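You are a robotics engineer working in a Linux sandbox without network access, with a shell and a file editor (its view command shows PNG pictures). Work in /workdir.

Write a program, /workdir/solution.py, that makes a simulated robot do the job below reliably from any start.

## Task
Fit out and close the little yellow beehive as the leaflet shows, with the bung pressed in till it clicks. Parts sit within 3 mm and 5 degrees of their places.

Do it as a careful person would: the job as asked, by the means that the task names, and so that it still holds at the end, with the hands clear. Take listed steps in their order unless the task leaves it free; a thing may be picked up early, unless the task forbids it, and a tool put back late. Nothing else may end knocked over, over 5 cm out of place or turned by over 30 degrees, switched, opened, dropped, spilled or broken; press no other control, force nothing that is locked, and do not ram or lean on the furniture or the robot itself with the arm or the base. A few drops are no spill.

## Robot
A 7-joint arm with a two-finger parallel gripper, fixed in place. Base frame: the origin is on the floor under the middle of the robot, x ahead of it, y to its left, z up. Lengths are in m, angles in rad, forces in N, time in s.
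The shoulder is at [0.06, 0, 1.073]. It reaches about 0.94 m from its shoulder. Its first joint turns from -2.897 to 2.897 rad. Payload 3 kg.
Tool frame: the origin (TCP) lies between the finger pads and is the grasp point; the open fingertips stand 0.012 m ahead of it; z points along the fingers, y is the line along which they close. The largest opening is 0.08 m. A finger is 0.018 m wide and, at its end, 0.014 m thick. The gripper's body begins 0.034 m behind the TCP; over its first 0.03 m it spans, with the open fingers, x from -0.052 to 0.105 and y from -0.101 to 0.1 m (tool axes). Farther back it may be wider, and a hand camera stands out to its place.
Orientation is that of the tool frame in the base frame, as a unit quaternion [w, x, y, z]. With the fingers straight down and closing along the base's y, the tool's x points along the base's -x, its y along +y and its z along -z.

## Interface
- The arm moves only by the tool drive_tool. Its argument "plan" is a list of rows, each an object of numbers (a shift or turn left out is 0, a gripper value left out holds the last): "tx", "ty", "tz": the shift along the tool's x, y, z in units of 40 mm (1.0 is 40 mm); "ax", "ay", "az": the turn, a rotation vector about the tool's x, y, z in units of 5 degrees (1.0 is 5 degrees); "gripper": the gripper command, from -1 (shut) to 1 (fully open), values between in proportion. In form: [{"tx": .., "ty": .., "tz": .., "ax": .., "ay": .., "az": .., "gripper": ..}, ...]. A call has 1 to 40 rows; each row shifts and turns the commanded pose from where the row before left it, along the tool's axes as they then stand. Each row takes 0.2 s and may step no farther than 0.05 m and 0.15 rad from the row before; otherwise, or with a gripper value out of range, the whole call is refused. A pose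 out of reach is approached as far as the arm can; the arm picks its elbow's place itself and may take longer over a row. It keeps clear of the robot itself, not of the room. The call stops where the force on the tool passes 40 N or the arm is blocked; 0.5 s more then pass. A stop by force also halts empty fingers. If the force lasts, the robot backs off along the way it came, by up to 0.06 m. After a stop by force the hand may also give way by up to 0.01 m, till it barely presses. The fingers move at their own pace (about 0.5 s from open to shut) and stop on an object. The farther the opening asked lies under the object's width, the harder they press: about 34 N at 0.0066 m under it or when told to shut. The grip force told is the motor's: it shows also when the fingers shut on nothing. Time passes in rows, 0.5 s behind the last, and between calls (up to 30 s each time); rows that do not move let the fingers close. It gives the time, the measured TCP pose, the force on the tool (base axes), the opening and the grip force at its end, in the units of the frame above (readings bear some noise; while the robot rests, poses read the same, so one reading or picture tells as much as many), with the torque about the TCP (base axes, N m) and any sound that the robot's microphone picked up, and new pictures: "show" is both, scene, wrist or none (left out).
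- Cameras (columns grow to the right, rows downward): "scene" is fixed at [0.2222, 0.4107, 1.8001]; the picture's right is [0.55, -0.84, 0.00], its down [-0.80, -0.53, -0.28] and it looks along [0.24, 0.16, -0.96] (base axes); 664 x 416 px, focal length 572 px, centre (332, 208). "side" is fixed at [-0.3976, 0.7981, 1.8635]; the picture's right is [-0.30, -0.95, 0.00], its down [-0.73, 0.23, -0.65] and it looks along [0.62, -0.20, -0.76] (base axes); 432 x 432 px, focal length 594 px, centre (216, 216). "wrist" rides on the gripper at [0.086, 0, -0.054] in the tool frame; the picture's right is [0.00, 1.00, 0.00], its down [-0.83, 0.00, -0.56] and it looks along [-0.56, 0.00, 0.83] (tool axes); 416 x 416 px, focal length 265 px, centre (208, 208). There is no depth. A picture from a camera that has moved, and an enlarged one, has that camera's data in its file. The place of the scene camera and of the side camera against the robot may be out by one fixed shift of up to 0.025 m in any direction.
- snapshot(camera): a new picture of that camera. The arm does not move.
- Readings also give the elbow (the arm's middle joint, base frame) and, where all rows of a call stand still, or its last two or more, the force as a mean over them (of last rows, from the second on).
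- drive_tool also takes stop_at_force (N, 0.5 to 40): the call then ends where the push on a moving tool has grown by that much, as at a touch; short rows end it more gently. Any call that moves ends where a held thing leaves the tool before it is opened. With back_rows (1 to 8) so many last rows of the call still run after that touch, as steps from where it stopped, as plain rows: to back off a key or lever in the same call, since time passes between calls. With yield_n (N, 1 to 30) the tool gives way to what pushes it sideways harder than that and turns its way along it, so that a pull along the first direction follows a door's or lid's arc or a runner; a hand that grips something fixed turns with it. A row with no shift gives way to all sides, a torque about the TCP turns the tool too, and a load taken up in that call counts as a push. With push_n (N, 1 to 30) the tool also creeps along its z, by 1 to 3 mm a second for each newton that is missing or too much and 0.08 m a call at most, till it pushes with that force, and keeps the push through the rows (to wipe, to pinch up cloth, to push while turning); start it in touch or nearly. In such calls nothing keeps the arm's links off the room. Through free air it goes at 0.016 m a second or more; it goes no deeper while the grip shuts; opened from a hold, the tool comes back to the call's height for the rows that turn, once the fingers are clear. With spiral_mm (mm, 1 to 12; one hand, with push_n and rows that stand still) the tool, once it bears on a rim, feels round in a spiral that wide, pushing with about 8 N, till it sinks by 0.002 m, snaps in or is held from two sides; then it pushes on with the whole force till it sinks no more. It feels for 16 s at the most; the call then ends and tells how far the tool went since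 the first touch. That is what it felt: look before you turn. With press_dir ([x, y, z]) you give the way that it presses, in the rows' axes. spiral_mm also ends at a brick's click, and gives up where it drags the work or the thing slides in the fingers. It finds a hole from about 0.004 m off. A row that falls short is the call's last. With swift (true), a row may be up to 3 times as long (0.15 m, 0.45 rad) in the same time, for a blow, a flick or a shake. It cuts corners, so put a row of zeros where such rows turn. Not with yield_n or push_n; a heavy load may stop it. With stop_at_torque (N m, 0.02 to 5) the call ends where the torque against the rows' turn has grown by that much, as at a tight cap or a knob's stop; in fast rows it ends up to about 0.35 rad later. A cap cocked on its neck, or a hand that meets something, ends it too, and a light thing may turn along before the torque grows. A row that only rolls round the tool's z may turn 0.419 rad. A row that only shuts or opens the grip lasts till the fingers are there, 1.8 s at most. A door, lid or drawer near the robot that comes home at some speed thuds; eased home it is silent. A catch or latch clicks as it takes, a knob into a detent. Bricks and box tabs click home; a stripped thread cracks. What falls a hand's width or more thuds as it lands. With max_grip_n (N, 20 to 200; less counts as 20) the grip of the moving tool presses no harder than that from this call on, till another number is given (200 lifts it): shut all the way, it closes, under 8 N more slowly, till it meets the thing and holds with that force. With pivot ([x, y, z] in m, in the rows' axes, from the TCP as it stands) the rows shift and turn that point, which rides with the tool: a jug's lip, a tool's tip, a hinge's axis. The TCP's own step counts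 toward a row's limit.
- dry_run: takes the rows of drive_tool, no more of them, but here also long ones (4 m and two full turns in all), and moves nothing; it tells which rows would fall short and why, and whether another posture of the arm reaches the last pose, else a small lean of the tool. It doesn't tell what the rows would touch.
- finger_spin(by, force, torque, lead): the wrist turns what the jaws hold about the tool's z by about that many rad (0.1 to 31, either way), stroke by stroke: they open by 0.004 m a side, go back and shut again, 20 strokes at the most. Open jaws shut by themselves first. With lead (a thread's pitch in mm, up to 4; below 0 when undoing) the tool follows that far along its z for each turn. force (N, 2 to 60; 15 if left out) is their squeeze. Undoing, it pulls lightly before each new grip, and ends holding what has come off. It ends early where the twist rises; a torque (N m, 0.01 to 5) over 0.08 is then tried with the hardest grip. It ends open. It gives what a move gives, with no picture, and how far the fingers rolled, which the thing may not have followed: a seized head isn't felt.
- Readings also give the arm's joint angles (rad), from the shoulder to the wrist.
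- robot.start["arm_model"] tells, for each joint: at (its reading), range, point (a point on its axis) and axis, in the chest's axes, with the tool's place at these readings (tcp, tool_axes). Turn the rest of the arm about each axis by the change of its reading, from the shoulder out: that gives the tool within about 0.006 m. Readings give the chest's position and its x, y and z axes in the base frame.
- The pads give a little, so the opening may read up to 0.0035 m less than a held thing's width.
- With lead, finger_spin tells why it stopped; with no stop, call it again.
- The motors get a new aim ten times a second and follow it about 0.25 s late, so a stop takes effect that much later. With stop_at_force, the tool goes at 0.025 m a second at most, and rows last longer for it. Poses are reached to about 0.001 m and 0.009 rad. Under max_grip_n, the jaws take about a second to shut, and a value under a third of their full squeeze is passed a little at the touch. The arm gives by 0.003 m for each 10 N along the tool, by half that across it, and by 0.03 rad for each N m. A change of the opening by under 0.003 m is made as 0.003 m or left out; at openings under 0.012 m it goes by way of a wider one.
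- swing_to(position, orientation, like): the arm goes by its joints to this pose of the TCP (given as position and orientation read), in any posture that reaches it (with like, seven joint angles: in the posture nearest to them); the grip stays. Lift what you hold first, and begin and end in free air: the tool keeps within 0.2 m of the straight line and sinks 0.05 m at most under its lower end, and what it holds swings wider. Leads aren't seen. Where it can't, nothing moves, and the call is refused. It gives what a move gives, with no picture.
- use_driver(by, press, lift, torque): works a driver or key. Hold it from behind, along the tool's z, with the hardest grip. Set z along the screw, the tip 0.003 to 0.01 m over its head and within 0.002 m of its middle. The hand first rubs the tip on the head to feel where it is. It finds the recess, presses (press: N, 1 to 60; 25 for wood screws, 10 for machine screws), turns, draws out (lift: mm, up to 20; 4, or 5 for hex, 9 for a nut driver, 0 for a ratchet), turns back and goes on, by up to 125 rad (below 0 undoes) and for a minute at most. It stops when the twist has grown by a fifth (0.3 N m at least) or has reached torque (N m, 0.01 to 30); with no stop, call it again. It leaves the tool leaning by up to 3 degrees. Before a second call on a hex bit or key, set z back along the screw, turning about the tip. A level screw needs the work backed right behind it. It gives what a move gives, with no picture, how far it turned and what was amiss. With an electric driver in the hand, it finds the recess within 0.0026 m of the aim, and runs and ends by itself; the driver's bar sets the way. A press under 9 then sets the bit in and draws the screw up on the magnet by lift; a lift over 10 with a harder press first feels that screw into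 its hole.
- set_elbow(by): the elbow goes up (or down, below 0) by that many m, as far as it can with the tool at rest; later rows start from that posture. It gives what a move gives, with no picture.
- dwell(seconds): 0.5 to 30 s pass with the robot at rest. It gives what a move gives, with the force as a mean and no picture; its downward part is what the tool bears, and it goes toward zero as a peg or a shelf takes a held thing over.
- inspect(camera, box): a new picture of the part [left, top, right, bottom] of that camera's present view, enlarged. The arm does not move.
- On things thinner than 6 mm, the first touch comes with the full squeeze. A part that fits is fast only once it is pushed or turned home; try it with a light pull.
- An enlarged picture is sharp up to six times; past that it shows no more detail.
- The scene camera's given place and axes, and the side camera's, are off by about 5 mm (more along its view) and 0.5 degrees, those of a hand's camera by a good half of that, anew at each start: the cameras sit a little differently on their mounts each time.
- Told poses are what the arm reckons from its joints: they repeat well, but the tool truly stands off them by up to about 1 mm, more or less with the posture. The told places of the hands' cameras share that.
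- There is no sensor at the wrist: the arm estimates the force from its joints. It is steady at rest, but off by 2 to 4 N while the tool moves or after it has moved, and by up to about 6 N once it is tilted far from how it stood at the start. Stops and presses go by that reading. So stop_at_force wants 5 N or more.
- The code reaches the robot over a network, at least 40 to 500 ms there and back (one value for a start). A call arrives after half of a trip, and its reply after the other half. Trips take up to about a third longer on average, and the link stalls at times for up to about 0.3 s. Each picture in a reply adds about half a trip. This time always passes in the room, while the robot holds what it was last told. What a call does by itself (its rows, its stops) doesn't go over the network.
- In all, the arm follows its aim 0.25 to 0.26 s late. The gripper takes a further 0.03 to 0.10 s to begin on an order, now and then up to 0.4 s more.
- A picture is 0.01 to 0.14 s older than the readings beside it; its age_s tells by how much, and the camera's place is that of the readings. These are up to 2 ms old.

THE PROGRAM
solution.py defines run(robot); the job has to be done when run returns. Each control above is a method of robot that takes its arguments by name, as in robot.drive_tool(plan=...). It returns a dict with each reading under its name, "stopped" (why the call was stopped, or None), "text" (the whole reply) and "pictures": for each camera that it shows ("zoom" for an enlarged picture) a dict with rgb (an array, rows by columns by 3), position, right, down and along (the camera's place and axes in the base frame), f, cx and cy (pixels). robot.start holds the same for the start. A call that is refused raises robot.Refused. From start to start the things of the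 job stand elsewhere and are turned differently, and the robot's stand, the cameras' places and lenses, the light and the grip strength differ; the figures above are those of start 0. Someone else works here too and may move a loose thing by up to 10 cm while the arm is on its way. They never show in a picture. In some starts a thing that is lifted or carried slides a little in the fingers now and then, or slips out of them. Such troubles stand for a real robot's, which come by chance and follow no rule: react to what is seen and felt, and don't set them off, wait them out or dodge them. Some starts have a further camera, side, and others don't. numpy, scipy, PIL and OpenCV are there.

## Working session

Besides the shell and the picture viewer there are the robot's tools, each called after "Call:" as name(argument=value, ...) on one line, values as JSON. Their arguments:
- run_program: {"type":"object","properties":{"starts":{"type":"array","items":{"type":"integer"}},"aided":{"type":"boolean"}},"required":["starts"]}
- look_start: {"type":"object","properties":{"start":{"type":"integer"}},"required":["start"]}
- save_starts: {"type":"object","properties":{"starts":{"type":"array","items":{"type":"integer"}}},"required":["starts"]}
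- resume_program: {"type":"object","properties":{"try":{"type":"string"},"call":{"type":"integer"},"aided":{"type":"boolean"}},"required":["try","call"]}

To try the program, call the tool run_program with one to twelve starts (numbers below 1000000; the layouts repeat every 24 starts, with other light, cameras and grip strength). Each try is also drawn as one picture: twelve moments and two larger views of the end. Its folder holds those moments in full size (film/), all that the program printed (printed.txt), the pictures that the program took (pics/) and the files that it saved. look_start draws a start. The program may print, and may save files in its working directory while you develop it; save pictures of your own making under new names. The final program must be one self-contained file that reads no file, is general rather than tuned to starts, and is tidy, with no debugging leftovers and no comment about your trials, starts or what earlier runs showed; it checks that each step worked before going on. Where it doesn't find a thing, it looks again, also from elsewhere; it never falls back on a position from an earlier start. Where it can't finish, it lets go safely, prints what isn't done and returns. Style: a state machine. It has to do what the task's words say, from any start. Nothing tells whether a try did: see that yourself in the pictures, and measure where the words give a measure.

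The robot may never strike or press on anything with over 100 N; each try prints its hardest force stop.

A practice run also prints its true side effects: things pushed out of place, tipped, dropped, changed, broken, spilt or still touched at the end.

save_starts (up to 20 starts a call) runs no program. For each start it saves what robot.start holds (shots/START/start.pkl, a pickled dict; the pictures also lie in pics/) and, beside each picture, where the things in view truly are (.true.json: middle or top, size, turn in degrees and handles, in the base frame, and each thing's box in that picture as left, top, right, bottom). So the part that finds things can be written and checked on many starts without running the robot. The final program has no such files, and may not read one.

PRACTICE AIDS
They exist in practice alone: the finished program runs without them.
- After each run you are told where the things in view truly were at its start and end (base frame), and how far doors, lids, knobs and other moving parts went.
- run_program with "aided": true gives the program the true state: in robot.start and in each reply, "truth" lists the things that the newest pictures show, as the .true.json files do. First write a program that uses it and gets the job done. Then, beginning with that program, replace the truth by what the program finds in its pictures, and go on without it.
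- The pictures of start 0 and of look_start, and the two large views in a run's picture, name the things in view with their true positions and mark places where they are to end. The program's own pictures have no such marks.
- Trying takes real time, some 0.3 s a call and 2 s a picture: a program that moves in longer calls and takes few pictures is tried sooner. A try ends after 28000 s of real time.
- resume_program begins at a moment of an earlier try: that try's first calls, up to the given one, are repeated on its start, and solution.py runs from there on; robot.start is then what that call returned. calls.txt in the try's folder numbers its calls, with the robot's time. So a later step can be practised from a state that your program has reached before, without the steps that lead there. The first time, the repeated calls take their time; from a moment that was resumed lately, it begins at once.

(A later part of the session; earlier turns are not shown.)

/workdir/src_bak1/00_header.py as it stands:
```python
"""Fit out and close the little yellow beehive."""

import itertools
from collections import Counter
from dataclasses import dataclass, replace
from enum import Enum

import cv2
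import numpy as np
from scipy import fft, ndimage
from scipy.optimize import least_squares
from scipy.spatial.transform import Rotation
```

```bash
cd /workdir; cat src/00_header.py src/10_geometry.py src/20_shapes.py
```

```text
"""Fit out and close the little yellow beehive."""

import itertools
from collections import Counter
from contextlib import contextmanager
from dataclasses import dataclass, replace
from enum import Enum
from functools import lru_cache

import cv2
import numpy as np
from scipy import fft, ndimage
from scipy.optimize import least_squares
from scipy.spatial import ConvexHull
from scipy.spatial.transform import Rotation

MM = 1e-3
DEG = np.pi / 180


# ----------------------------------------------------------------------------
# Poses (4 x 4 matrices) and boxes ([low corner, high corner])
# ----------------------------------------------------------------------------

def first(pair):
    return pair[0]


def second(pair):
    return pair[1]


def pose(rotation=None, position=(0, 0, 0)):
    T = np.eye(4)
    if rotation is not None:
        T[:3, :3] = rotation
    T[:3, 3] = position
    return T


def shift(x=0.0, y=0.0, z=0.0):
    return pose(None, (x, y, z))


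def turn(x=0.0, y=0.0, z=0.0):
    return pose(Rotation.from_rotvec([x, y, z]).as_matrix())


def upright(position, yaw):
    return shift(*position) @ turn(z=yaw)


def inverse(T):
    return np.linalg.inv(T)


def apply(T, points):
    return np.asarray(points) @ T[:3, :3].T + T[:3, 3]


def yaw_of(T):
    return np.arctan2(T[1, 0], T[0, 0])


def lean_of(T):
    return np.arccos(np.clip(T[2, 2], -1, 1))


def unit(vector):
    return vector / np.linalg.norm(vector)


def rotvec(R):
    return Rotation.from_matrix(R).as_rotvec()


def wrap(angle, period=2 * np.pi):
    return (angle + period / 2) % period - period / 2


def at_mm(*place):
    return shift(*np.array(place) * MM)


def nudged(T, axes, change):
    """T after a shift and a turn (six numbers) along and about the frame `axes`."""
    return axes @ shift(*change[:3]) @ turn(*change[3:]) @ inverse(axes) @ T


def offset(T, reference):
    """Shift and turn (six numbers) of T in the frame `reference`."""
    relative = inverse(reference) @ T
    return np.r_[relative[:3, 3], rotvec(relative[:3, :3])]


def angle_between(A, B):
    return np.linalg.norm(offset(A, B)[3:])


def between(A, B, share):
    """The pose that share of the way from A to B."""
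    rotation = turn(*share * rotvec(A[:3, :3].T @ B[:3, :3]))[:3, :3]
    return pose(A[:3, :3] @ rotation, A[:3, 3] + share * (B[:3, 3] - A[:3, 3]))


def raised(T, by):
    return shift(z=by) @ T


def plumb(T):
    """The frame T turned about its y till its z points as straight down as it can; as it is if its y is steep."""
    across = T[:3, 1]
    down = unit(across[2] * across - [0, 0, 1]) if abs(across[2]) < 0.7 else T[:3, 2]
    return pose(np.c_[np.cross(across, down), across, down], T[:3, 3])


def boxes_mm(*spans):
    """Boxes from rows of (x0, x1, y0, y1, z0, z1) in mm."""
    spans = np.sort(np.array(spans, float).reshape(-1, 3, 2), axis=2)
    return spans.transpose(0, 2, 1) * MM


def entering(starts, rays, boxes):
    """After how many of its lengths each ray meets the first of the boxes (infinite if it meets none)."""
    rays = np.where(np.abs(rays) < 1e-9, 1e-9, rays)[..., None, :]
    low = (boxes[:, 0] + 2e-5 - starts[..., None, :]) / rays
    high = (boxes[:, 1] - 2e-5 - starts[..., None, :]) / rays
    enter, leave = np.minimum(low, high).max(-1), np.maximum(low, high).min(-1)
    return np.where((enter < leave) & (leave > 0), enter, np.inf).min(-1)


def cast(starts, rays, solids):
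    """The same for a list of (pose, boxes)."""
    return np.min([entering(apply(inverse(T), starts), rays @ T[:3, :3], boxes) for T, boxes in solids], axis=0)


def hidden(points, eye, boxes):
    """Which points have one of the boxes between them and the eye."""
    return entering(points, eye - points, boxes) < 1


def lowest(T, boxes):
    middles, halves = apply(T, boxes.mean(1)), (boxes[:, 1] - boxes[:, 0]) / 2
    return (middles[:, 2] - halves @ np.abs(T[2, :3])).min()


class Obstacles:
    """A list of (pose, boxes), laid out for measuring the room that is left beside them."""

    def __init__(self, solids):
        self.axes = np.concatenate([np.tile(T[:3, :3].T, (len(boxes), 1, 1)) for T, boxes in solids])
        self.middles = np.concatenate([apply(T, boxes.mean(1)) for T, boxes in solids])
        self.halves = np.concatenate([boxes[:, 1] - boxes[:, 0] for _, boxes in solids]) / 2

    def clearance(self, T, boxes):
        """The least distance of boxes at T from them, by separating axes (below 0: they overlap)."""
        theirs, middles = self.axes @ T[:3, :3], (self.middles - T[:3, 3]) @ T[:3, :3]
        ours = np.broadcast_to(np.eye(3), theirs.shape)
        axes = np.hstack([ours, theirs, np.cross(ours[:, :, None], theirs[:, None]).reshape(-1, 9, 3)])
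        length = np.linalg.norm(axes, axis=2, keepdims=True)
        axes = np.where(length > 1e-3, axes / np.maximum(length, 1e-3), (1, 0, 0))
        apart = (np.abs(axes @ boxes.mean(1).T - axes @ middles[..., None])
                 - np.abs(axes) @ (boxes[:, 1] - boxes[:, 0]).T / 2
                 - np.abs(axes @ theirs.transpose(0, 2, 1)) @ self.halves[..., None])
        return apart.max(1).min()

    def distance(self, points):
        """The least distance of the points from them."""
        local = (points - self.middles[:, None]) @ self.axes.transpose(0, 2, 1)
        return np.linalg.norm(np.maximum(np.abs(local) - self.halves[:, None], 0), axis=2).min()


def distance(points, T, boxes):
    """Distance of each point from a set of boxes."""
    local = apply(inverse(T), points)[:, None]
    outside = np.maximum(np.maximum(boxes[None, :, 0] - local, local - boxes[None, :, 1]), 0)
    return np.linalg.norm(outside, axis=2).min(1)


# ----------------------------------------------------------------------------
# The kit. Each shape has its origin under its middle, z up; measures are in mm.
# ----------------------------------------------------------------------------

class Shape:
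    """A body made of boxes, with points along its edges and the coloured face it is found by.

    rings: round edges as (radius, height). face: a level face as (colour, height, outline),
    the outline being a radius or a list of (x0, x1, y0, y1). hull: its boxes for collisions.
    blind: boxes that hide edges and have none. symmetry: how often it looks alike in a full turn.
    reversible: whether it looks alike upside down.
    """

    def __init__(self, spans, face=None, rings=(), hull=None, blind=(), step=3.0, least=1, symmetry=2, reversible=False):
        self.boxes = boxes_mm(*spans, *blind)
        self.hull = self.boxes if hull is None else boxes_mm(*hull)
        self.face, self.symmetry, self.reversible = face, symmetry, reversible
        self.low, self.high = self.hull[:, 0].min(0), self.hull[:, 1].max(0)
        self.middle = (self.low + self.high) / 2
        self.radius = np.linalg.norm(self.high - self.low) / 2
        edges = list(self._box_edges(boxes_mm(*spans), step * MM, least))
        for radius, height in rings:
            angle = np.arange(0, 2 * np.pi, step / 2 / radius)
            c, s, zero = np.cos(angle), np.sin(angle), np.zeros_like(angle)
            level = np.c_[zero, zero, zero + (1 if height == max(h for _, h in rings) else -1)]
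            edges.append((np.c_[radius * c, radius * s, zero + height] * MM, np.c_[-s, c, zero],
                          np.stack([level, np.c_[c, s, zero]], axis=1)))
        self.points, self.tangents, self.faces = (np.concatenate(part) for part in zip(*edges))

    def corners(self, T, margin=0.0):
        return apply(T, list(itertools.product(*zip(self.low - margin, self.high + margin))))

    def alike(self, T):
        """The poses in which it looks as it does at T."""
        ways_up = [T, T @ shift(z=self.high[2]) @ turn(x=np.pi)] if self.reversible else [T]
        return [P @ turn(z=2 * np.pi * k / self.symmetry) for P in ways_up for k in range(self.symmetry)]

    def skin(self):
        """Points spread over its hull, each with its outward normal scaled by the area that it stands for."""
        points, areas, axes = [], [], np.eye(3)
        for box, along, side in itertools.product(self.hull, range(3), (0, 1)):
            size = box[1] - box[0]
            counts = np.where(axes[along], 1, np.ceil(size * 5 / self.radius)).astype(int)
            shares = (np.indices(counts).reshape(3, -1).T + 0.5) / counts
            shares[:, along] = side
            points.append(box[0] + shares * size)
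            areas.append(np.tile((2 * side - 1) * axes[along] * size.prod() / size[along] / len(shares), (len(shares), 1)))
        points, areas = np.vstack(points), np.vstack(areas)
        outside = distance(points + MM * np.sign(areas), np.eye(4), self.hull) > 0
        return points[outside], areas[outside]

    def _box_edges(self, boxes, step, least):
        """Points along the outer edges of the boxes, with their directions and the normals of their two faces."""
        axes = np.eye(3)
        for box, along, i, j in itertools.product(boxes, range(3), (0, 1), (0, 1)):
            u, v = (along + 1) % 3, (along + 2) % 3
            count = max(least, int((box[1, along] - box[0, along]) / step))
            share = np.outer((np.arange(count) + 0.5) / count, axes[along]) + i * axes[u] + j * axes[v]
            points = box[0] + share * (box[1] - box[0])
            filled = 0
            for du, dv in itertools.product((-5e-5, 5e-5), repeat=2):
                probe = (points + du * axes[u] + dv * axes[v])[:, None]
                filled += ((probe > self.boxes[:, 0]) & (probe < self.boxes[:, 1])).all(2).any(1)
            keep = filled == 1
            faces = [(2 * i - 1) * axes[u], (2 * j - 1) * axes[v]]
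            yield points[keep], np.tile(axes[along], (keep.sum(), 1)), np.tile(faces, (keep.sum(), 1, 1))


def nearest_turn(poses, T):
    return min(poses, key=lambda P: angle_between(P, T))


def strayed(shape, A, B):
    """How far the shape's corners move from one pose to the other."""
    return np.linalg.norm(shape.corners(A) - shape.corners(B), axis=1).max()


NOTCH_X = (-80, -46, -12, 22)       # frame notches along the hive
SLOT_X = 46                         # excluder slot
CRADLE = (-30, -73)                 # the entrance block's place on the landing board
RACK_X = (-70.5, -23.5, 23.5, 70.5)  # frame notches along the frame holder


def notched_walls(half_length, floor, notches, half_width):
    """The two long walls of the hive or the frame holder, with notches for the frames' lugs."""
    cuts = sorted(x + side * half_width for x in notches for side in (-1, 1))
    ends = [-half_length] + cuts + [half_length]
    spans = []
    for s in (-1, 1):
        spans.append((-half_length, half_length, s * 56, s * 60, floor, 100))
        for k, (a, b) in enumerate(zip(ends, ends[1:])):
            spans.append((a, b, s * 48.2, s * 56, floor, 91 if k % 2 else 100))
    return spans


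def hive_shape():
    walls = notched_walls(109, 10, NOTCH_X, 8.8)
    spans = [span for span in walls if not (span[0] > 0 and span[1] == 109)]
    x = CRADLE[0]
    for s in (-1, 1):
        spans += [(NOTCH_X[-1] + 8.8, SLOT_X - 3.2, s * 48.2, s * 56, 10, 100),
                  (SLOT_X - 3.2, SLOT_X + 3.2, s * 52, s * 56, 10, 100),
                  (SLOT_X + 3.2, 109, s * 48.2, s * 56, 10, 100),
                  (s * 97.3, s * 109, -48.2, 48.2, 10, 100),
                  (x + s * 26.2, x + s * 32.4, -89.6, -60, 10, 16)]
    spans += [(-109, 109, -60, 60, 0, 10), (x - 45, x + 45, -96, -60, 0, 10),
              (x - 26.2, x + 26.2, -89.6, -86, 10, 13)]
    rim = [(-109, 109, 48, 60), (-109, 109, -60, -48), (-109, -97, -60, 60), (97, 109, -60, 60)]
    return Shape(spans, ("yellow", 100, rim),
                 hull=[(*wall, 0, 100) for wall in rim] + [(x - 45, x + 45, -96, -60, 0, 16), (-97, 97, -48, 48, 0, 10)],
                 symmetry=1)


def rack_shape(filled):
    """The frame holder with the top bars of the frames that hang at these places."""
    walls = [(-90, 90, 48, 60), (-90, 90, -60, -48)]
    bars = [(x - 8, x + 8, -55, 55) for x in filled]
    spans = notched_walls(90, 8, [x for x in RACK_X if x not in filled], 8.8) + [(-90, 90, -60, 60, 0, 8)]
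    return Shape(spans + [(*bar, 91, 99) for bar in bars], ("pale", 100, walls + bars),
                 hull=[(*wall, 0, 100) for wall in walls] + [(-90, 90, -48, 48, 0, 8)],
                 blind=[(x - 6, x + 6, -44, 44, 15, 92) for x in filled])


HIVE = hive_shape()
EMPTY_STAND = Shape([(-24, 24, -60, 60, 0, 22)], ("pale", 22, [(-24, 24, -60, 60)]))
FULL_STAND = Shape([(-24, 24, -60, 60, 0, 22)], ("white", 93, [(-2, 2, -51, 51)]), hull=[(-24, 24, -60, 60, 0, 22)],
                   blind=[(-6, 6, -52, 52, 22, 93)])
EXCLUDER = Shape([(-2.25, 2.25, -50.8, 50.8, 0, 88)], ("white", 88, [(-2, 2, -51, 51)]), step=5.0, least=14, reversible=True)
FEEDER = Shape([(-18.4, 18.4, -43.1, 43.1, 0, 3), (-17, 17, -5.95, 5.95, 3, 88),
                *[(s * 18.4, s * 20.3, -43.6, 43.6, 0, 66.3) for s in (-1, 1)],
                *[(-18.9, 18.9, s * 43.1, s * 45, 0, 66.3) for s in (-1, 1)]],
               ("blue", 55, [(-21, 21, -45, 45)]), hull=[(-21, 21, -45.5, 45.5, 0, 67), (-18, 18, -6, 6, 67, 88)])
FRAME = Shape([(-8.1, 8.1, -54.9, 54.9, 76, 83.9), (-5.9, 5.9, -43.8, 43.8, 0, 76)], ("pale", 84, [(-8, 8, -55, 55)]), least=14)
BLOCK = Shape([(-24.6, -7.2, -11.6, 11.6, 0, 22), (7.2, 24.6, -11.6, 11.6, 0, 22), (-7.2, 7.2, -11.6, 11.6, 9, 22)],
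              ("red", 18, [(-25, 25, -12, 12)]), hull=[(-25, 25, -12, 12, 0, 22)], step=1.5)
BOARD = Shape([(-109, 109, -60, 60, 0, 6), (-55.8, -42.4, -56, 56, 6, 20), (42.4, 55.8, -56, 56, 6, 20)],
              ("pale", 6, [(-109, 109, -60, 60)]), rings=[(13.5, 6.05)])
BUNG = Shape([], ("tan", 17, 18.5), rings=[(18.6, 17), (18.8, 6.3), (13.2, 0)], symmetry=24,
             hull=[(-18.5, 18.5, -9, 9, 0, 17.5), (-9, 9, -18.5, 18.5, 0, 17.5)],
             blind=[(-17, 17, -7, 7, 6.4, 16.9), (-7, 7, -17, 17, 6.4, 16.9), (-13, 13, -13, 13, 6.4, 16.9),
                    (-9, 9, -9, 9, 0.1, 6.4)])
ROOF = Shape([(-120.2, 120.2, -70.5, 70.5, 0, 36.5), (-49.2, 49.2, -9.8, 9.8, 36.5, 57)],
             ("white", 36, [(-120, 120, -71, 71)]), hull=[(-120.5, 120.5, -71.5, 71.5, 0, 37), (-50, 50, -10, 10, 37, 57)])
TABLE = Shape([(-3000, 3000, -3000, 3000, -100, 0)], step=1000)
LEAFLET = Shape([(-210, 210, 0, 1, 0, 297)], step=6.0, symmetry=1)
LEAFLET_LEAN = turn(x=-27 * DEG)
```

```bash
cd /workdir; cat src/30_vision.py
```

```text
# ----------------------------------------------------------------------------
# Seeing: colour finds a thing roughly, its edges give the exact pose
# ----------------------------------------------------------------------------

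# For each colour, the mix of red, green and blue in which it stands out from the table.
COLOURS = {"yellow": (0, 1, -1), "pale": (0, 0.6, 0), "tan": (0, 1, 0), "white": (0, 0, 0.5),
           "blue": (-1, 0, 0.8), "red": (1, -1.4, 0)}

# How freely a fit may shift and turn a thing (standard deviations).
MM_DEG = np.array([MM] * 3 + [DEG] * 3)
ON_TABLE = MM_DEG * [5, 5, 0.5, 0.1, 0.1, 5]
ANYWHERE = MM_DEG * [30, 30, 30, 1, 1, 5]
BENEATH = MM_DEG * [5, 5, 1.5, 0.15, 0.15, 3]
IN_FINGERS = MM_DEG * [0.4, 0.3, 0.8, 0.7, 0.4, 0.3]

GAMMA = 2.2     # a blurred edge keeps its place only in linear light


def sample(image, pixels):
    count, channels = pixels.size // 2, image.shape[2:]
    sheet = np.resize(np.float32(pixels - 0.5), (count // 500 + 1, 500, 2))
    values = cv2.remap(image, sheet, None, cv2.INTER_LINEAR, borderMode=cv2.BORDER_REPLICATE)
    return values.reshape(-1, *channels)[:count].reshape(pixels.shape[:-1] + channels)


class View:
    """One picture with its camera. `cover` lists (pose, boxes) of what is known to block the view."""

    def __init__(self, picture, mount=np.eye(4), cover=()):
        axes = np.array([picture["right"], picture["down"], picture["along"]], float).T
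        self.told = pose(Rotation.from_matrix(axes).as_matrix(), picture["position"])
        self.camera = self.told @ mount
        self.f = picture["f"]
        self.centre = np.array([picture["cx"], picture["cy"]])
        self.light = cv2.GaussianBlur(np.asarray(picture["rgb"], np.float32) ** GAMMA, (0, 0), 0.8)
        self.image = self.light ** (1 / GAMMA)
        self.size = np.array(self.image.shape[1::-1])
        self.cover = list(cover)
        gx, gy = (cv2.Sobel(self.image, cv2.CV_32F, *order) / 8 for order in ((1, 0), (0, 1)))
        xx, yy, xy = (gx * gx).sum(2), (gy * gy).sum(2), (gx * gy).sum(2)
        slope = np.sqrt(xx + yy)
        self.grain = 1.0 + 1.5 * np.percentile(slope, 40)
        crest = slope > 0.75 * cv2.dilate(slope, np.ones((3, 3)))
        strength = crest * slope ** 2 / (slope ** 2 + (2 * self.grain) ** 2)
        self.edges = np.dstack([xx - yy, 2 * xy]) * (strength / (slope ** 2 + 1e-6))[..., None]

    @property
    def eye(self):
        return self.camera[:3, 3]

    def project(self, points):
        local = apply(inverse(self.camera), points)
        return self.centre + self.f * local[..., :2] / np.maximum(local[..., 2:], 1e-3)

    def shows(self, points, others=()):
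        """Which points lie in the picture with nothing known before them."""
        pixels = self.project(points)
        seen = ((pixels > 4) & (pixels < self.size - 4)).all(1)
        for T, boxes in [*self.cover, *others]:
            if seen.any():
                back = inverse(T)
                seen[seen] = ~hidden(apply(back, points[seen]), apply(back, self.eye), boxes)
        return seen


class Outline:
    """The edges of a shape at a pose as one view should show them."""

    def __init__(self, shape, T, view, others=()):
        points = apply(T, shape.points)
        pixels = view.project(points)
        directions = shape.tangents @ T[:3, :3].T
        along = (view.project(points + MM * directions) - pixels) / MM
        scale = view.f / np.linalg.norm(points - view.eye, axis=1)
        length = np.linalg.norm(along, axis=1)
        keep = view.shows(points, [(T, shape.boxes), *others]) & (length > 0.1 * scale)
        self.solid = T, shape.boxes
        on_top = (shape.faces @ T[2, :3]).max(1) > 0.55
        self.view, self.on_top, self.directions = view, on_top[keep], directions[keep]
        self.points, self.pixels, self.scale = points[keep], pixels[keep], scale[keep]
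        self.tangents = along[keep] / length[keep, None]
        self.normals = self.tangents[:, ::-1] * [-1, 1]
        self.share_seen = keep[on_top].mean()

    def telling(self):
        """How much the top edges would move in the picture if the shape stood higher (0 to 1)."""
        moved = ((self.view.project(self.points + [0, 0, MM]) - self.pixels) * self.normals).sum(1) / (MM * self.scale)
        return self.share_seen * np.abs(moved[self.on_top]).mean() if self.on_top.any() else 0.0

    def measure(self, reach):
        """How far (pixels) the picture's edge lies from each point, within `reach` (m), and its weight."""
        width = np.clip(reach * self.scale, 2.0, 30.0)[:, None]
        steps = np.arange(-np.ceil(width.max()) - 1.5, np.ceil(width.max()) + 1.6, 0.5)
        line = self.pixels[:, None] + steps[None, :, None] * self.normals[:, None]
        profile = sum(sample(self.view.light, line + k * self.tangents[:, None]) for k in (-2, 0, 2)) / 3
        slope, contrast = (np.linalg.norm(p[:, 4:] - p[:, :-4], axis=2) / 2 for p in (profile, profile ** (1 / GAMMA)))
        before, here, after = slope[:, :-2], slope[:, 1:-1], slope[:, 2:]
        contrast, steps = contrast[:, 1:-1], steps[3:-3]
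        peaks = (here > before) & (here >= after) & (np.abs(steps) <= width) & (contrast > self.view.grain)
        merit = peaks * np.sqrt(contrast) * np.exp(-(steps / width) ** 2)
        best = np.arange(len(merit)), merit.argmax(1)
        curve = np.minimum(before[best] - 2 * here[best] + after[best], -1e-6)
        miss = steps[best[1]] + np.clip(0.25 * (before[best] - after[best]) / curve, -0.25, 0.25)
        return miss, peaks[best] * np.minimum(contrast[best] / (4 * self.view.grain), 1)

    def equations(self, reach, axes):
        """Weighted linear equations for a small motion of the points in the frame `axes`."""
        miss, weight = self.measure(reach)
        doubt = np.maximum(0.25 * reach * self.scale, 0.5)
        weight = np.sqrt(weight / (1 + (miss / doubt) ** 2) ** 2) / doubt * 0.25
        local = apply(inverse(self.view.camera), self.points)
        inward = -(self.normals * local[:, :2]).sum(1) / local[:, 2]
        pull = np.c_[self.normals, inward] * (self.view.f / local[:, 2:]) @ self.view.camera[:3, :3].T
        pull = pull @ axes[:3, :3]
        return np.c_[pull, np.cross(apply(inverse(axes), self.points), pull)] * weight[:, None], miss * weight

    def hits(self, within):
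        """How clearly (0 to 1) the picture shows an edge this close to each point."""
        miss, weight = self.measure(1.3 * within)
        return (np.abs(miss) < np.maximum(within * self.scale, 0.9)) * np.minimum(2 * weight, 1)

    def outermost(self):
        """Which points stand against the background."""
        back, rays = inverse(self.solid[0]), self.points - self.view.eye
        aside = np.cross(self.directions, rays)
        aside *= 0.7 * MM / np.linalg.norm(aside, axis=1, keepdims=True)
        left, right = (hidden(apply(back, self.view.eye + 3 * (rays + s * aside)), apply(back, self.view.eye), self.solid[1])
                       for s in (-1, 1))
        return ~(left & right)


def middle_axes(shape, T):
    return upright(apply(T, shape.middle), yaw_of(T))


def fit(shape, T, views, spread, reach=2 * MM, axes=None, others=()):
    """Pull the shape's edges onto the pictures'; `spread` says how freely it moves in `axes`."""
    axes = middle_axes(shape, T) if axes is None else axes
    start, change = T, np.zeros(6)
    for width in np.maximum(reach * np.array([1, 1, 0.7, 0.5, 0.35, 0.25, 0.25]), 0.5 * MM):
        normal, pull = np.diag(1 / spread ** 2), -change / spread ** 2
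        for view in views:
            outline = Outline(shape, T, view, others)
            if len(outline.points):
                rows, miss = outline.equations(width, axes)
                normal, pull = normal + rows.T @ rows, pull + rows.T @ miss
        change = change + np.linalg.solve(normal, pull)
        T = nudged(start, axes, change)
    return T


def support(shape, T, views, others=(), within=0.6 * MM):
    """The share of the shape's top edges that the views show where they should be."""
    outlines = [Outline(shape, T, view, others) for view in views]
    shown = sum(o.share_seen * o.hits(within)[o.on_top].mean() for o in outlines if o.on_top.sum() >= 12)
    return float(shown / max(sum(o.share_seen for o in outlines), 0.15))


def support_aloft(shape, T, views, others=(), within=0.4 * MM, least=20):
    """The same for a part in the air, of which all edges count, and most those against the background.

    If fewer than `least` of their points can be seen, the rest count as missing.
    """
    outlines = [o for o in (Outline(shape, T, view, others) for view in views) if len(o.points)]
    trust = [np.where(o.outermost(), 1, 0.4) for o in outlines]
    return float(sum(t @ o.hits(within) for t, o in zip(trust, outlines)) / max(sum(t.sum() for t in trust), least))


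def scan(shape, T, view, spans, axes=None, others=(), keep=3):
    """The best few poses on a grid round T; `spans` gives (half range, step) for each of six motions, or None."""
    axes = middle_axes(shape, T) if axes is None else axes
    outline = Outline(shape, T, view, others)
    if len(outline.points) < 12:
        return []
    pick = np.unique(np.linspace(0, len(outline.points) - 1, 160).astype(int))
    ranges = [np.arange(-round(s[0] / s[1]), round(s[0] / s[1]) + 1) * s[1] if s else np.zeros(1) for s in spans]
    coarse = max(s[1] for s in spans[:3] if s) * np.median(outline.scale)
    edges = cv2.GaussianBlur(view.edges, (0, 0), max(0.45 * coarse, 0.7))
    shifts = np.array(list(itertools.product(*ranges[:3])))
    turns = np.array(list(itertools.product(*ranges[3:])))
    ends = [apply(inverse(axes), outline.points[pick] + k * outline.directions[pick]) for k in (0, MM)]
    scores = []
    for angles in turns:
        points, ahead = (apply(axes @ turn(*angles), end) for end in ends)
        along = view.project(ahead) - view.project(points)
        double = 2 * np.arctan2(along[:, 1], along[:, 0])
        pixels = view.project(points[None] + (shifts @ axes[:3, :3].T)[:, None])
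        found = sample(edges, pixels) * ((pixels > 0) & (pixels < view.size)).all(2, keepdims=True)
        agree = -(found[..., 0] * np.cos(double) + found[..., 1] * np.sin(double))
        scores.append(np.maximum(agree, 0) @ np.where(outline.on_top[pick], 1.0, 0.5))
    scores = np.array(scores).reshape([len(r) for r in ranges[3:] + ranges[:3]])
    peaks = np.argwhere(scores == ndimage.maximum_filter(scores, 3, mode="nearest"))
    peaks = peaks[np.argsort(-scores[tuple(peaks.T)])[:keep]]
    return [nudged(T, axes, np.array([r[i] for r, i in zip(ranges, np.roll(peak, 3))])) for peak in peaks]


def track(shape, T, views, spans, spread=ON_TABLE, axes=None, others=(), hints=()):
    """The best pose near T or the hints, and its support: by a scan, then by a finer one round the best of that."""
    view = max(views, key=lambda v: Outline(shape, T, v, others).share_seen * np.sqrt(v.f))
    best = T, 0.0
    for keep in (3, 2):
        reach = max(s[1] for s in spans[:3] if s)
        for guess in [*hints, *scan(shape, best[0], view, spans, axes, others, keep)]:
            P = fit(shape, guess, views, spread, reach, axes, others)
            best = max(best, (P, support(shape, P, views, others)), key=second)
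        if not 0.3 < best[1] < 0.9:
            break
        spans, hints = [s and (1.5 * s[1], s[1] / 2) for s in spans], ()
    return best


def track_held(shape, T, views, tool, others):
    """The pose of a part in the fingers near T, and its support.

    It has most likely stayed, or slid straight down, at the most till its top is at the fingertips.
    """
    axes, best, merit = plumb(tool), (T, 0.0), -1.0
    depth = np.clip((shape.corners(T)[:, 2].max() - lowest(tool, fingers(0))) / MM, 10, 22)
    for down, ranges in ((0, None), (depth / 2 - 2, (2, 0, depth / 2 + 4, 0, 0, 0)), (0, (9, 0, 9, 0, 12, 0))):
        middle = nudged(T, axes, [0, 0, down * MM, 0, 0, 0])
        for guess in [P for view in views for P in scan(shape, middle, view, spans_for(shape, ranges, MM), axes, others)
                      ] if ranges else [T]:
            P = fit(shape, guess, views, IN_FINGERS, 1.2 * MM, axes, others)
            backing = support_aloft(shape, P, views, others)
            doubt = 0.05 * np.linalg.norm(offset(P @ inverse(T) @ axes, axes) / MM_DEG / [1.5, 1.5, 6, 3, 1.5, 3])
            if backing - doubt > merit:
                best, merit = (P, backing), backing - doubt
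        if merit > 0.85:
            break
    return best


def spans_for(shape, ranges, step=2 * MM):
    """Search spans from six half ranges in mm and degrees; turns are stepped to suit the shape's size."""
    steps = [step] * 3 + [1.3 * step / shape.radius] * 3
    spans = [(half, size) if half else None for half, size in zip(MM_DEG * ranges, steps)]
    return spans if shape.symmetry <= 2 else spans[:5] + [None]


def face_masks(outline, yaw, cell, half):
    """Weights for the means over a face and over a band round it."""
    grid = np.arange(-half, half + 1) * cell / MM
    x = grid[:, None] * np.cos(yaw) + grid[None] * np.sin(yaw)
    y = grid[None] * np.cos(yaw) - grid[:, None] * np.sin(yaw)
    if np.isscalar(outline):
        depth = np.hypot(x, y) - outline
    else:
        depth = np.min([np.max([x0 - x, x - x1, y0 - y, y - y1], axis=0) for x0, x1, y0, y1 in outline], axis=0)
    inside = np.clip(0.5 - depth * MM / cell, 0, 1)
    band = (depth > 2) & (depth < 11)
    return np.float32(inside / inside.sum()), np.float32(band / band.sum())


def spot(shape, view, floor, middle, radius, others=(), keep=4):
    """Likely upright poses of the shape on the level `floor` within `radius` of `middle`, with scores."""
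    colour, height, outline = shape.face
    cell = (3.5 if shape.radius > 0.08 else 2.5) * MM
    half = int(np.ceil((shape.radius + 12 * MM) / cell))
    count = fft.next_fast_len(2 * (int(radius / cell) + half), real=True)
    line = (np.arange(count) - count // 2) * cell
    x, y = np.meshgrid(middle[0] + line, middle[1] + line, indexing="ij")
    points = np.dstack([x, y, np.full_like(x, floor + height * MM)])
    coarse = points[1::3, 1::3]
    seen = view.shows(coarse.reshape(-1, 3), others).reshape(coarse.shape[:2])
    seen = cv2.resize(np.float32(seen), (count, count), interpolation=cv2.INTER_NEAREST) > 0
    if not seen.any():
        return []
    tone = sample(np.maximum(view.image @ np.float32(COLOURS[colour]), 0), view.project(points))
    tone = (tone - np.median(tone[seen])) * seen
    plain, squared = fft.rfft2(tone), fft.rfft2(tone ** 2)
    yaws = [0.0] if np.isscalar(outline) else np.arange(0, np.pi, min(10 * DEG, 8 * MM / shape.radius))
    best, best_yaw = np.full(x.shape, -np.inf), np.zeros(x.shape)
    for yaw in yaws:
        inside, band = (fft.rfft2(mask, x.shape).conj() for mask in face_masks(outline, yaw, cell, half))
        a, b, power = (fft.irfft2(s, x.shape) for s in (plain * inside, plain * band, squared * (inside + band) / 2))
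        score = (a - b) / 2 / np.sqrt(np.maximum(power - (a + b) ** 2 / 4, 0) + 8 ** 2)
        best_yaw[score > best] = yaw
        best = np.maximum(best, score)
    best, best_yaw = (np.roll(image, (half, half), (0, 1)) for image in (best, best_yaw))
    best[np.hypot(x - middle[0], y - middle[1]) > radius] = 0
    peaks = np.argwhere((best == ndimage.maximum_filter(best, 11)) & (best > 0.25))
    peaks = peaks[np.argsort(-best[tuple(peaks.T)])[:keep]]
    return [(upright((x[i, j], y[i, j], floor), best_yaw[i, j]), float(best[i, j])) for i, j in peaks]


def spot_leaflet(views, hive):
    """The pose behind the hive where a leaning sheet's outline best parts white from its ground, or None."""
    half_width, _, height = LEAFLET.high
    rim = np.array([(x * half_width, 0, 0, 0, 0, -1) for x in np.linspace(-1, 1, 15)]
                   + [(s * half_width, 0, z * height, s, 0, 0) for s in (-1, 1) for z in np.linspace(0.05, 0.95, 12)])
    places = apply(hive, list(itertools.product(np.arange(-0.2, 0.2, 0.005), np.arange(0.07, 0.35, 0.005), [0])))
    best, best_pose = 12.0, None
    for yaw in np.arange(-16, 17, 2) * DEG:
        R, score = turn(z=yaw_of(hive) + yaw) @ LEAFLET_LEAN, 0
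        for view in views:
            tone = view.image @ np.float32([-0.6, 0, 1])
            inner, outer = (view.project(places[:, None] + apply(R, rim[:, :3] + s * 6 * MM * rim[:, 3:]))
                            for s in (-1, 1))
            shown = ((inner > 0) & (inner < view.size) & (outer > 0) & (outer < view.size)).all(2)
            score = score + (shown * np.clip((sample(tone, inner) - sample(tone, outer)) / 25, -1, 1)).sum(1)
        if score.max() > best:
            best, best_pose = score.max(), shift(*places[score.argmax()]) @ R
    return best_pose


def spot_hive(view, floors, middle, radius):
    """The hive's pose and its support, on a table of unknown height."""
    guesses = [guess for floor in floors for guess in spot(HIVE, view, floor, middle, radius, keep=1)]
    if not guesses:
        return None, 0.0
    T = max(guesses, key=lambda guess: guess[1])[0]
    spans = spans_for(HIVE, (15, 15, 15, 0, 0, 5), 3 * MM)
    return max((track(HIVE, T @ turn(z=flip), [view], spans, ANYWHERE) for flip in (0, np.pi)), key=lambda r: r[1])


def calibrate(sightings):
    """The hive's pose and the hand camera's true seat from (view, hive pose) pairs taken from several sides."""
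    rim = shift(z=HIVE.high[2])
    first = upright(apply(sightings[0][1], rim[:3, 3]), yaw_of(sightings[0][1]))
    spread = np.r_[MM_DEG * [20, 20, 20, 0.05, 0.05, 5], MM_DEG * [2.5, 2.5, 2.5, 0.3, 0.3, 0.3]]
    noise = MM_DEG * [0.3, 0.3, 0.4, 0.1, 0.1, 0.05]

    def unpack(x):
        return nudged(first, first, (x * spread)[:6]), nudged(np.eye(4), np.eye(4), (x * spread)[6:])

    def misses(x):
        top, mount = unpack(x)
        return np.concatenate([x] + [offset(view.told @ mount @ inverse(view.camera) @ T @ rim, top) / noise
                                     for view, T in sightings])

    top, mount = unpack(least_squares(misses, np.zeros(12), loss="soft_l1", f_scale=2).x)
    return top @ inverse(rim), mount
```

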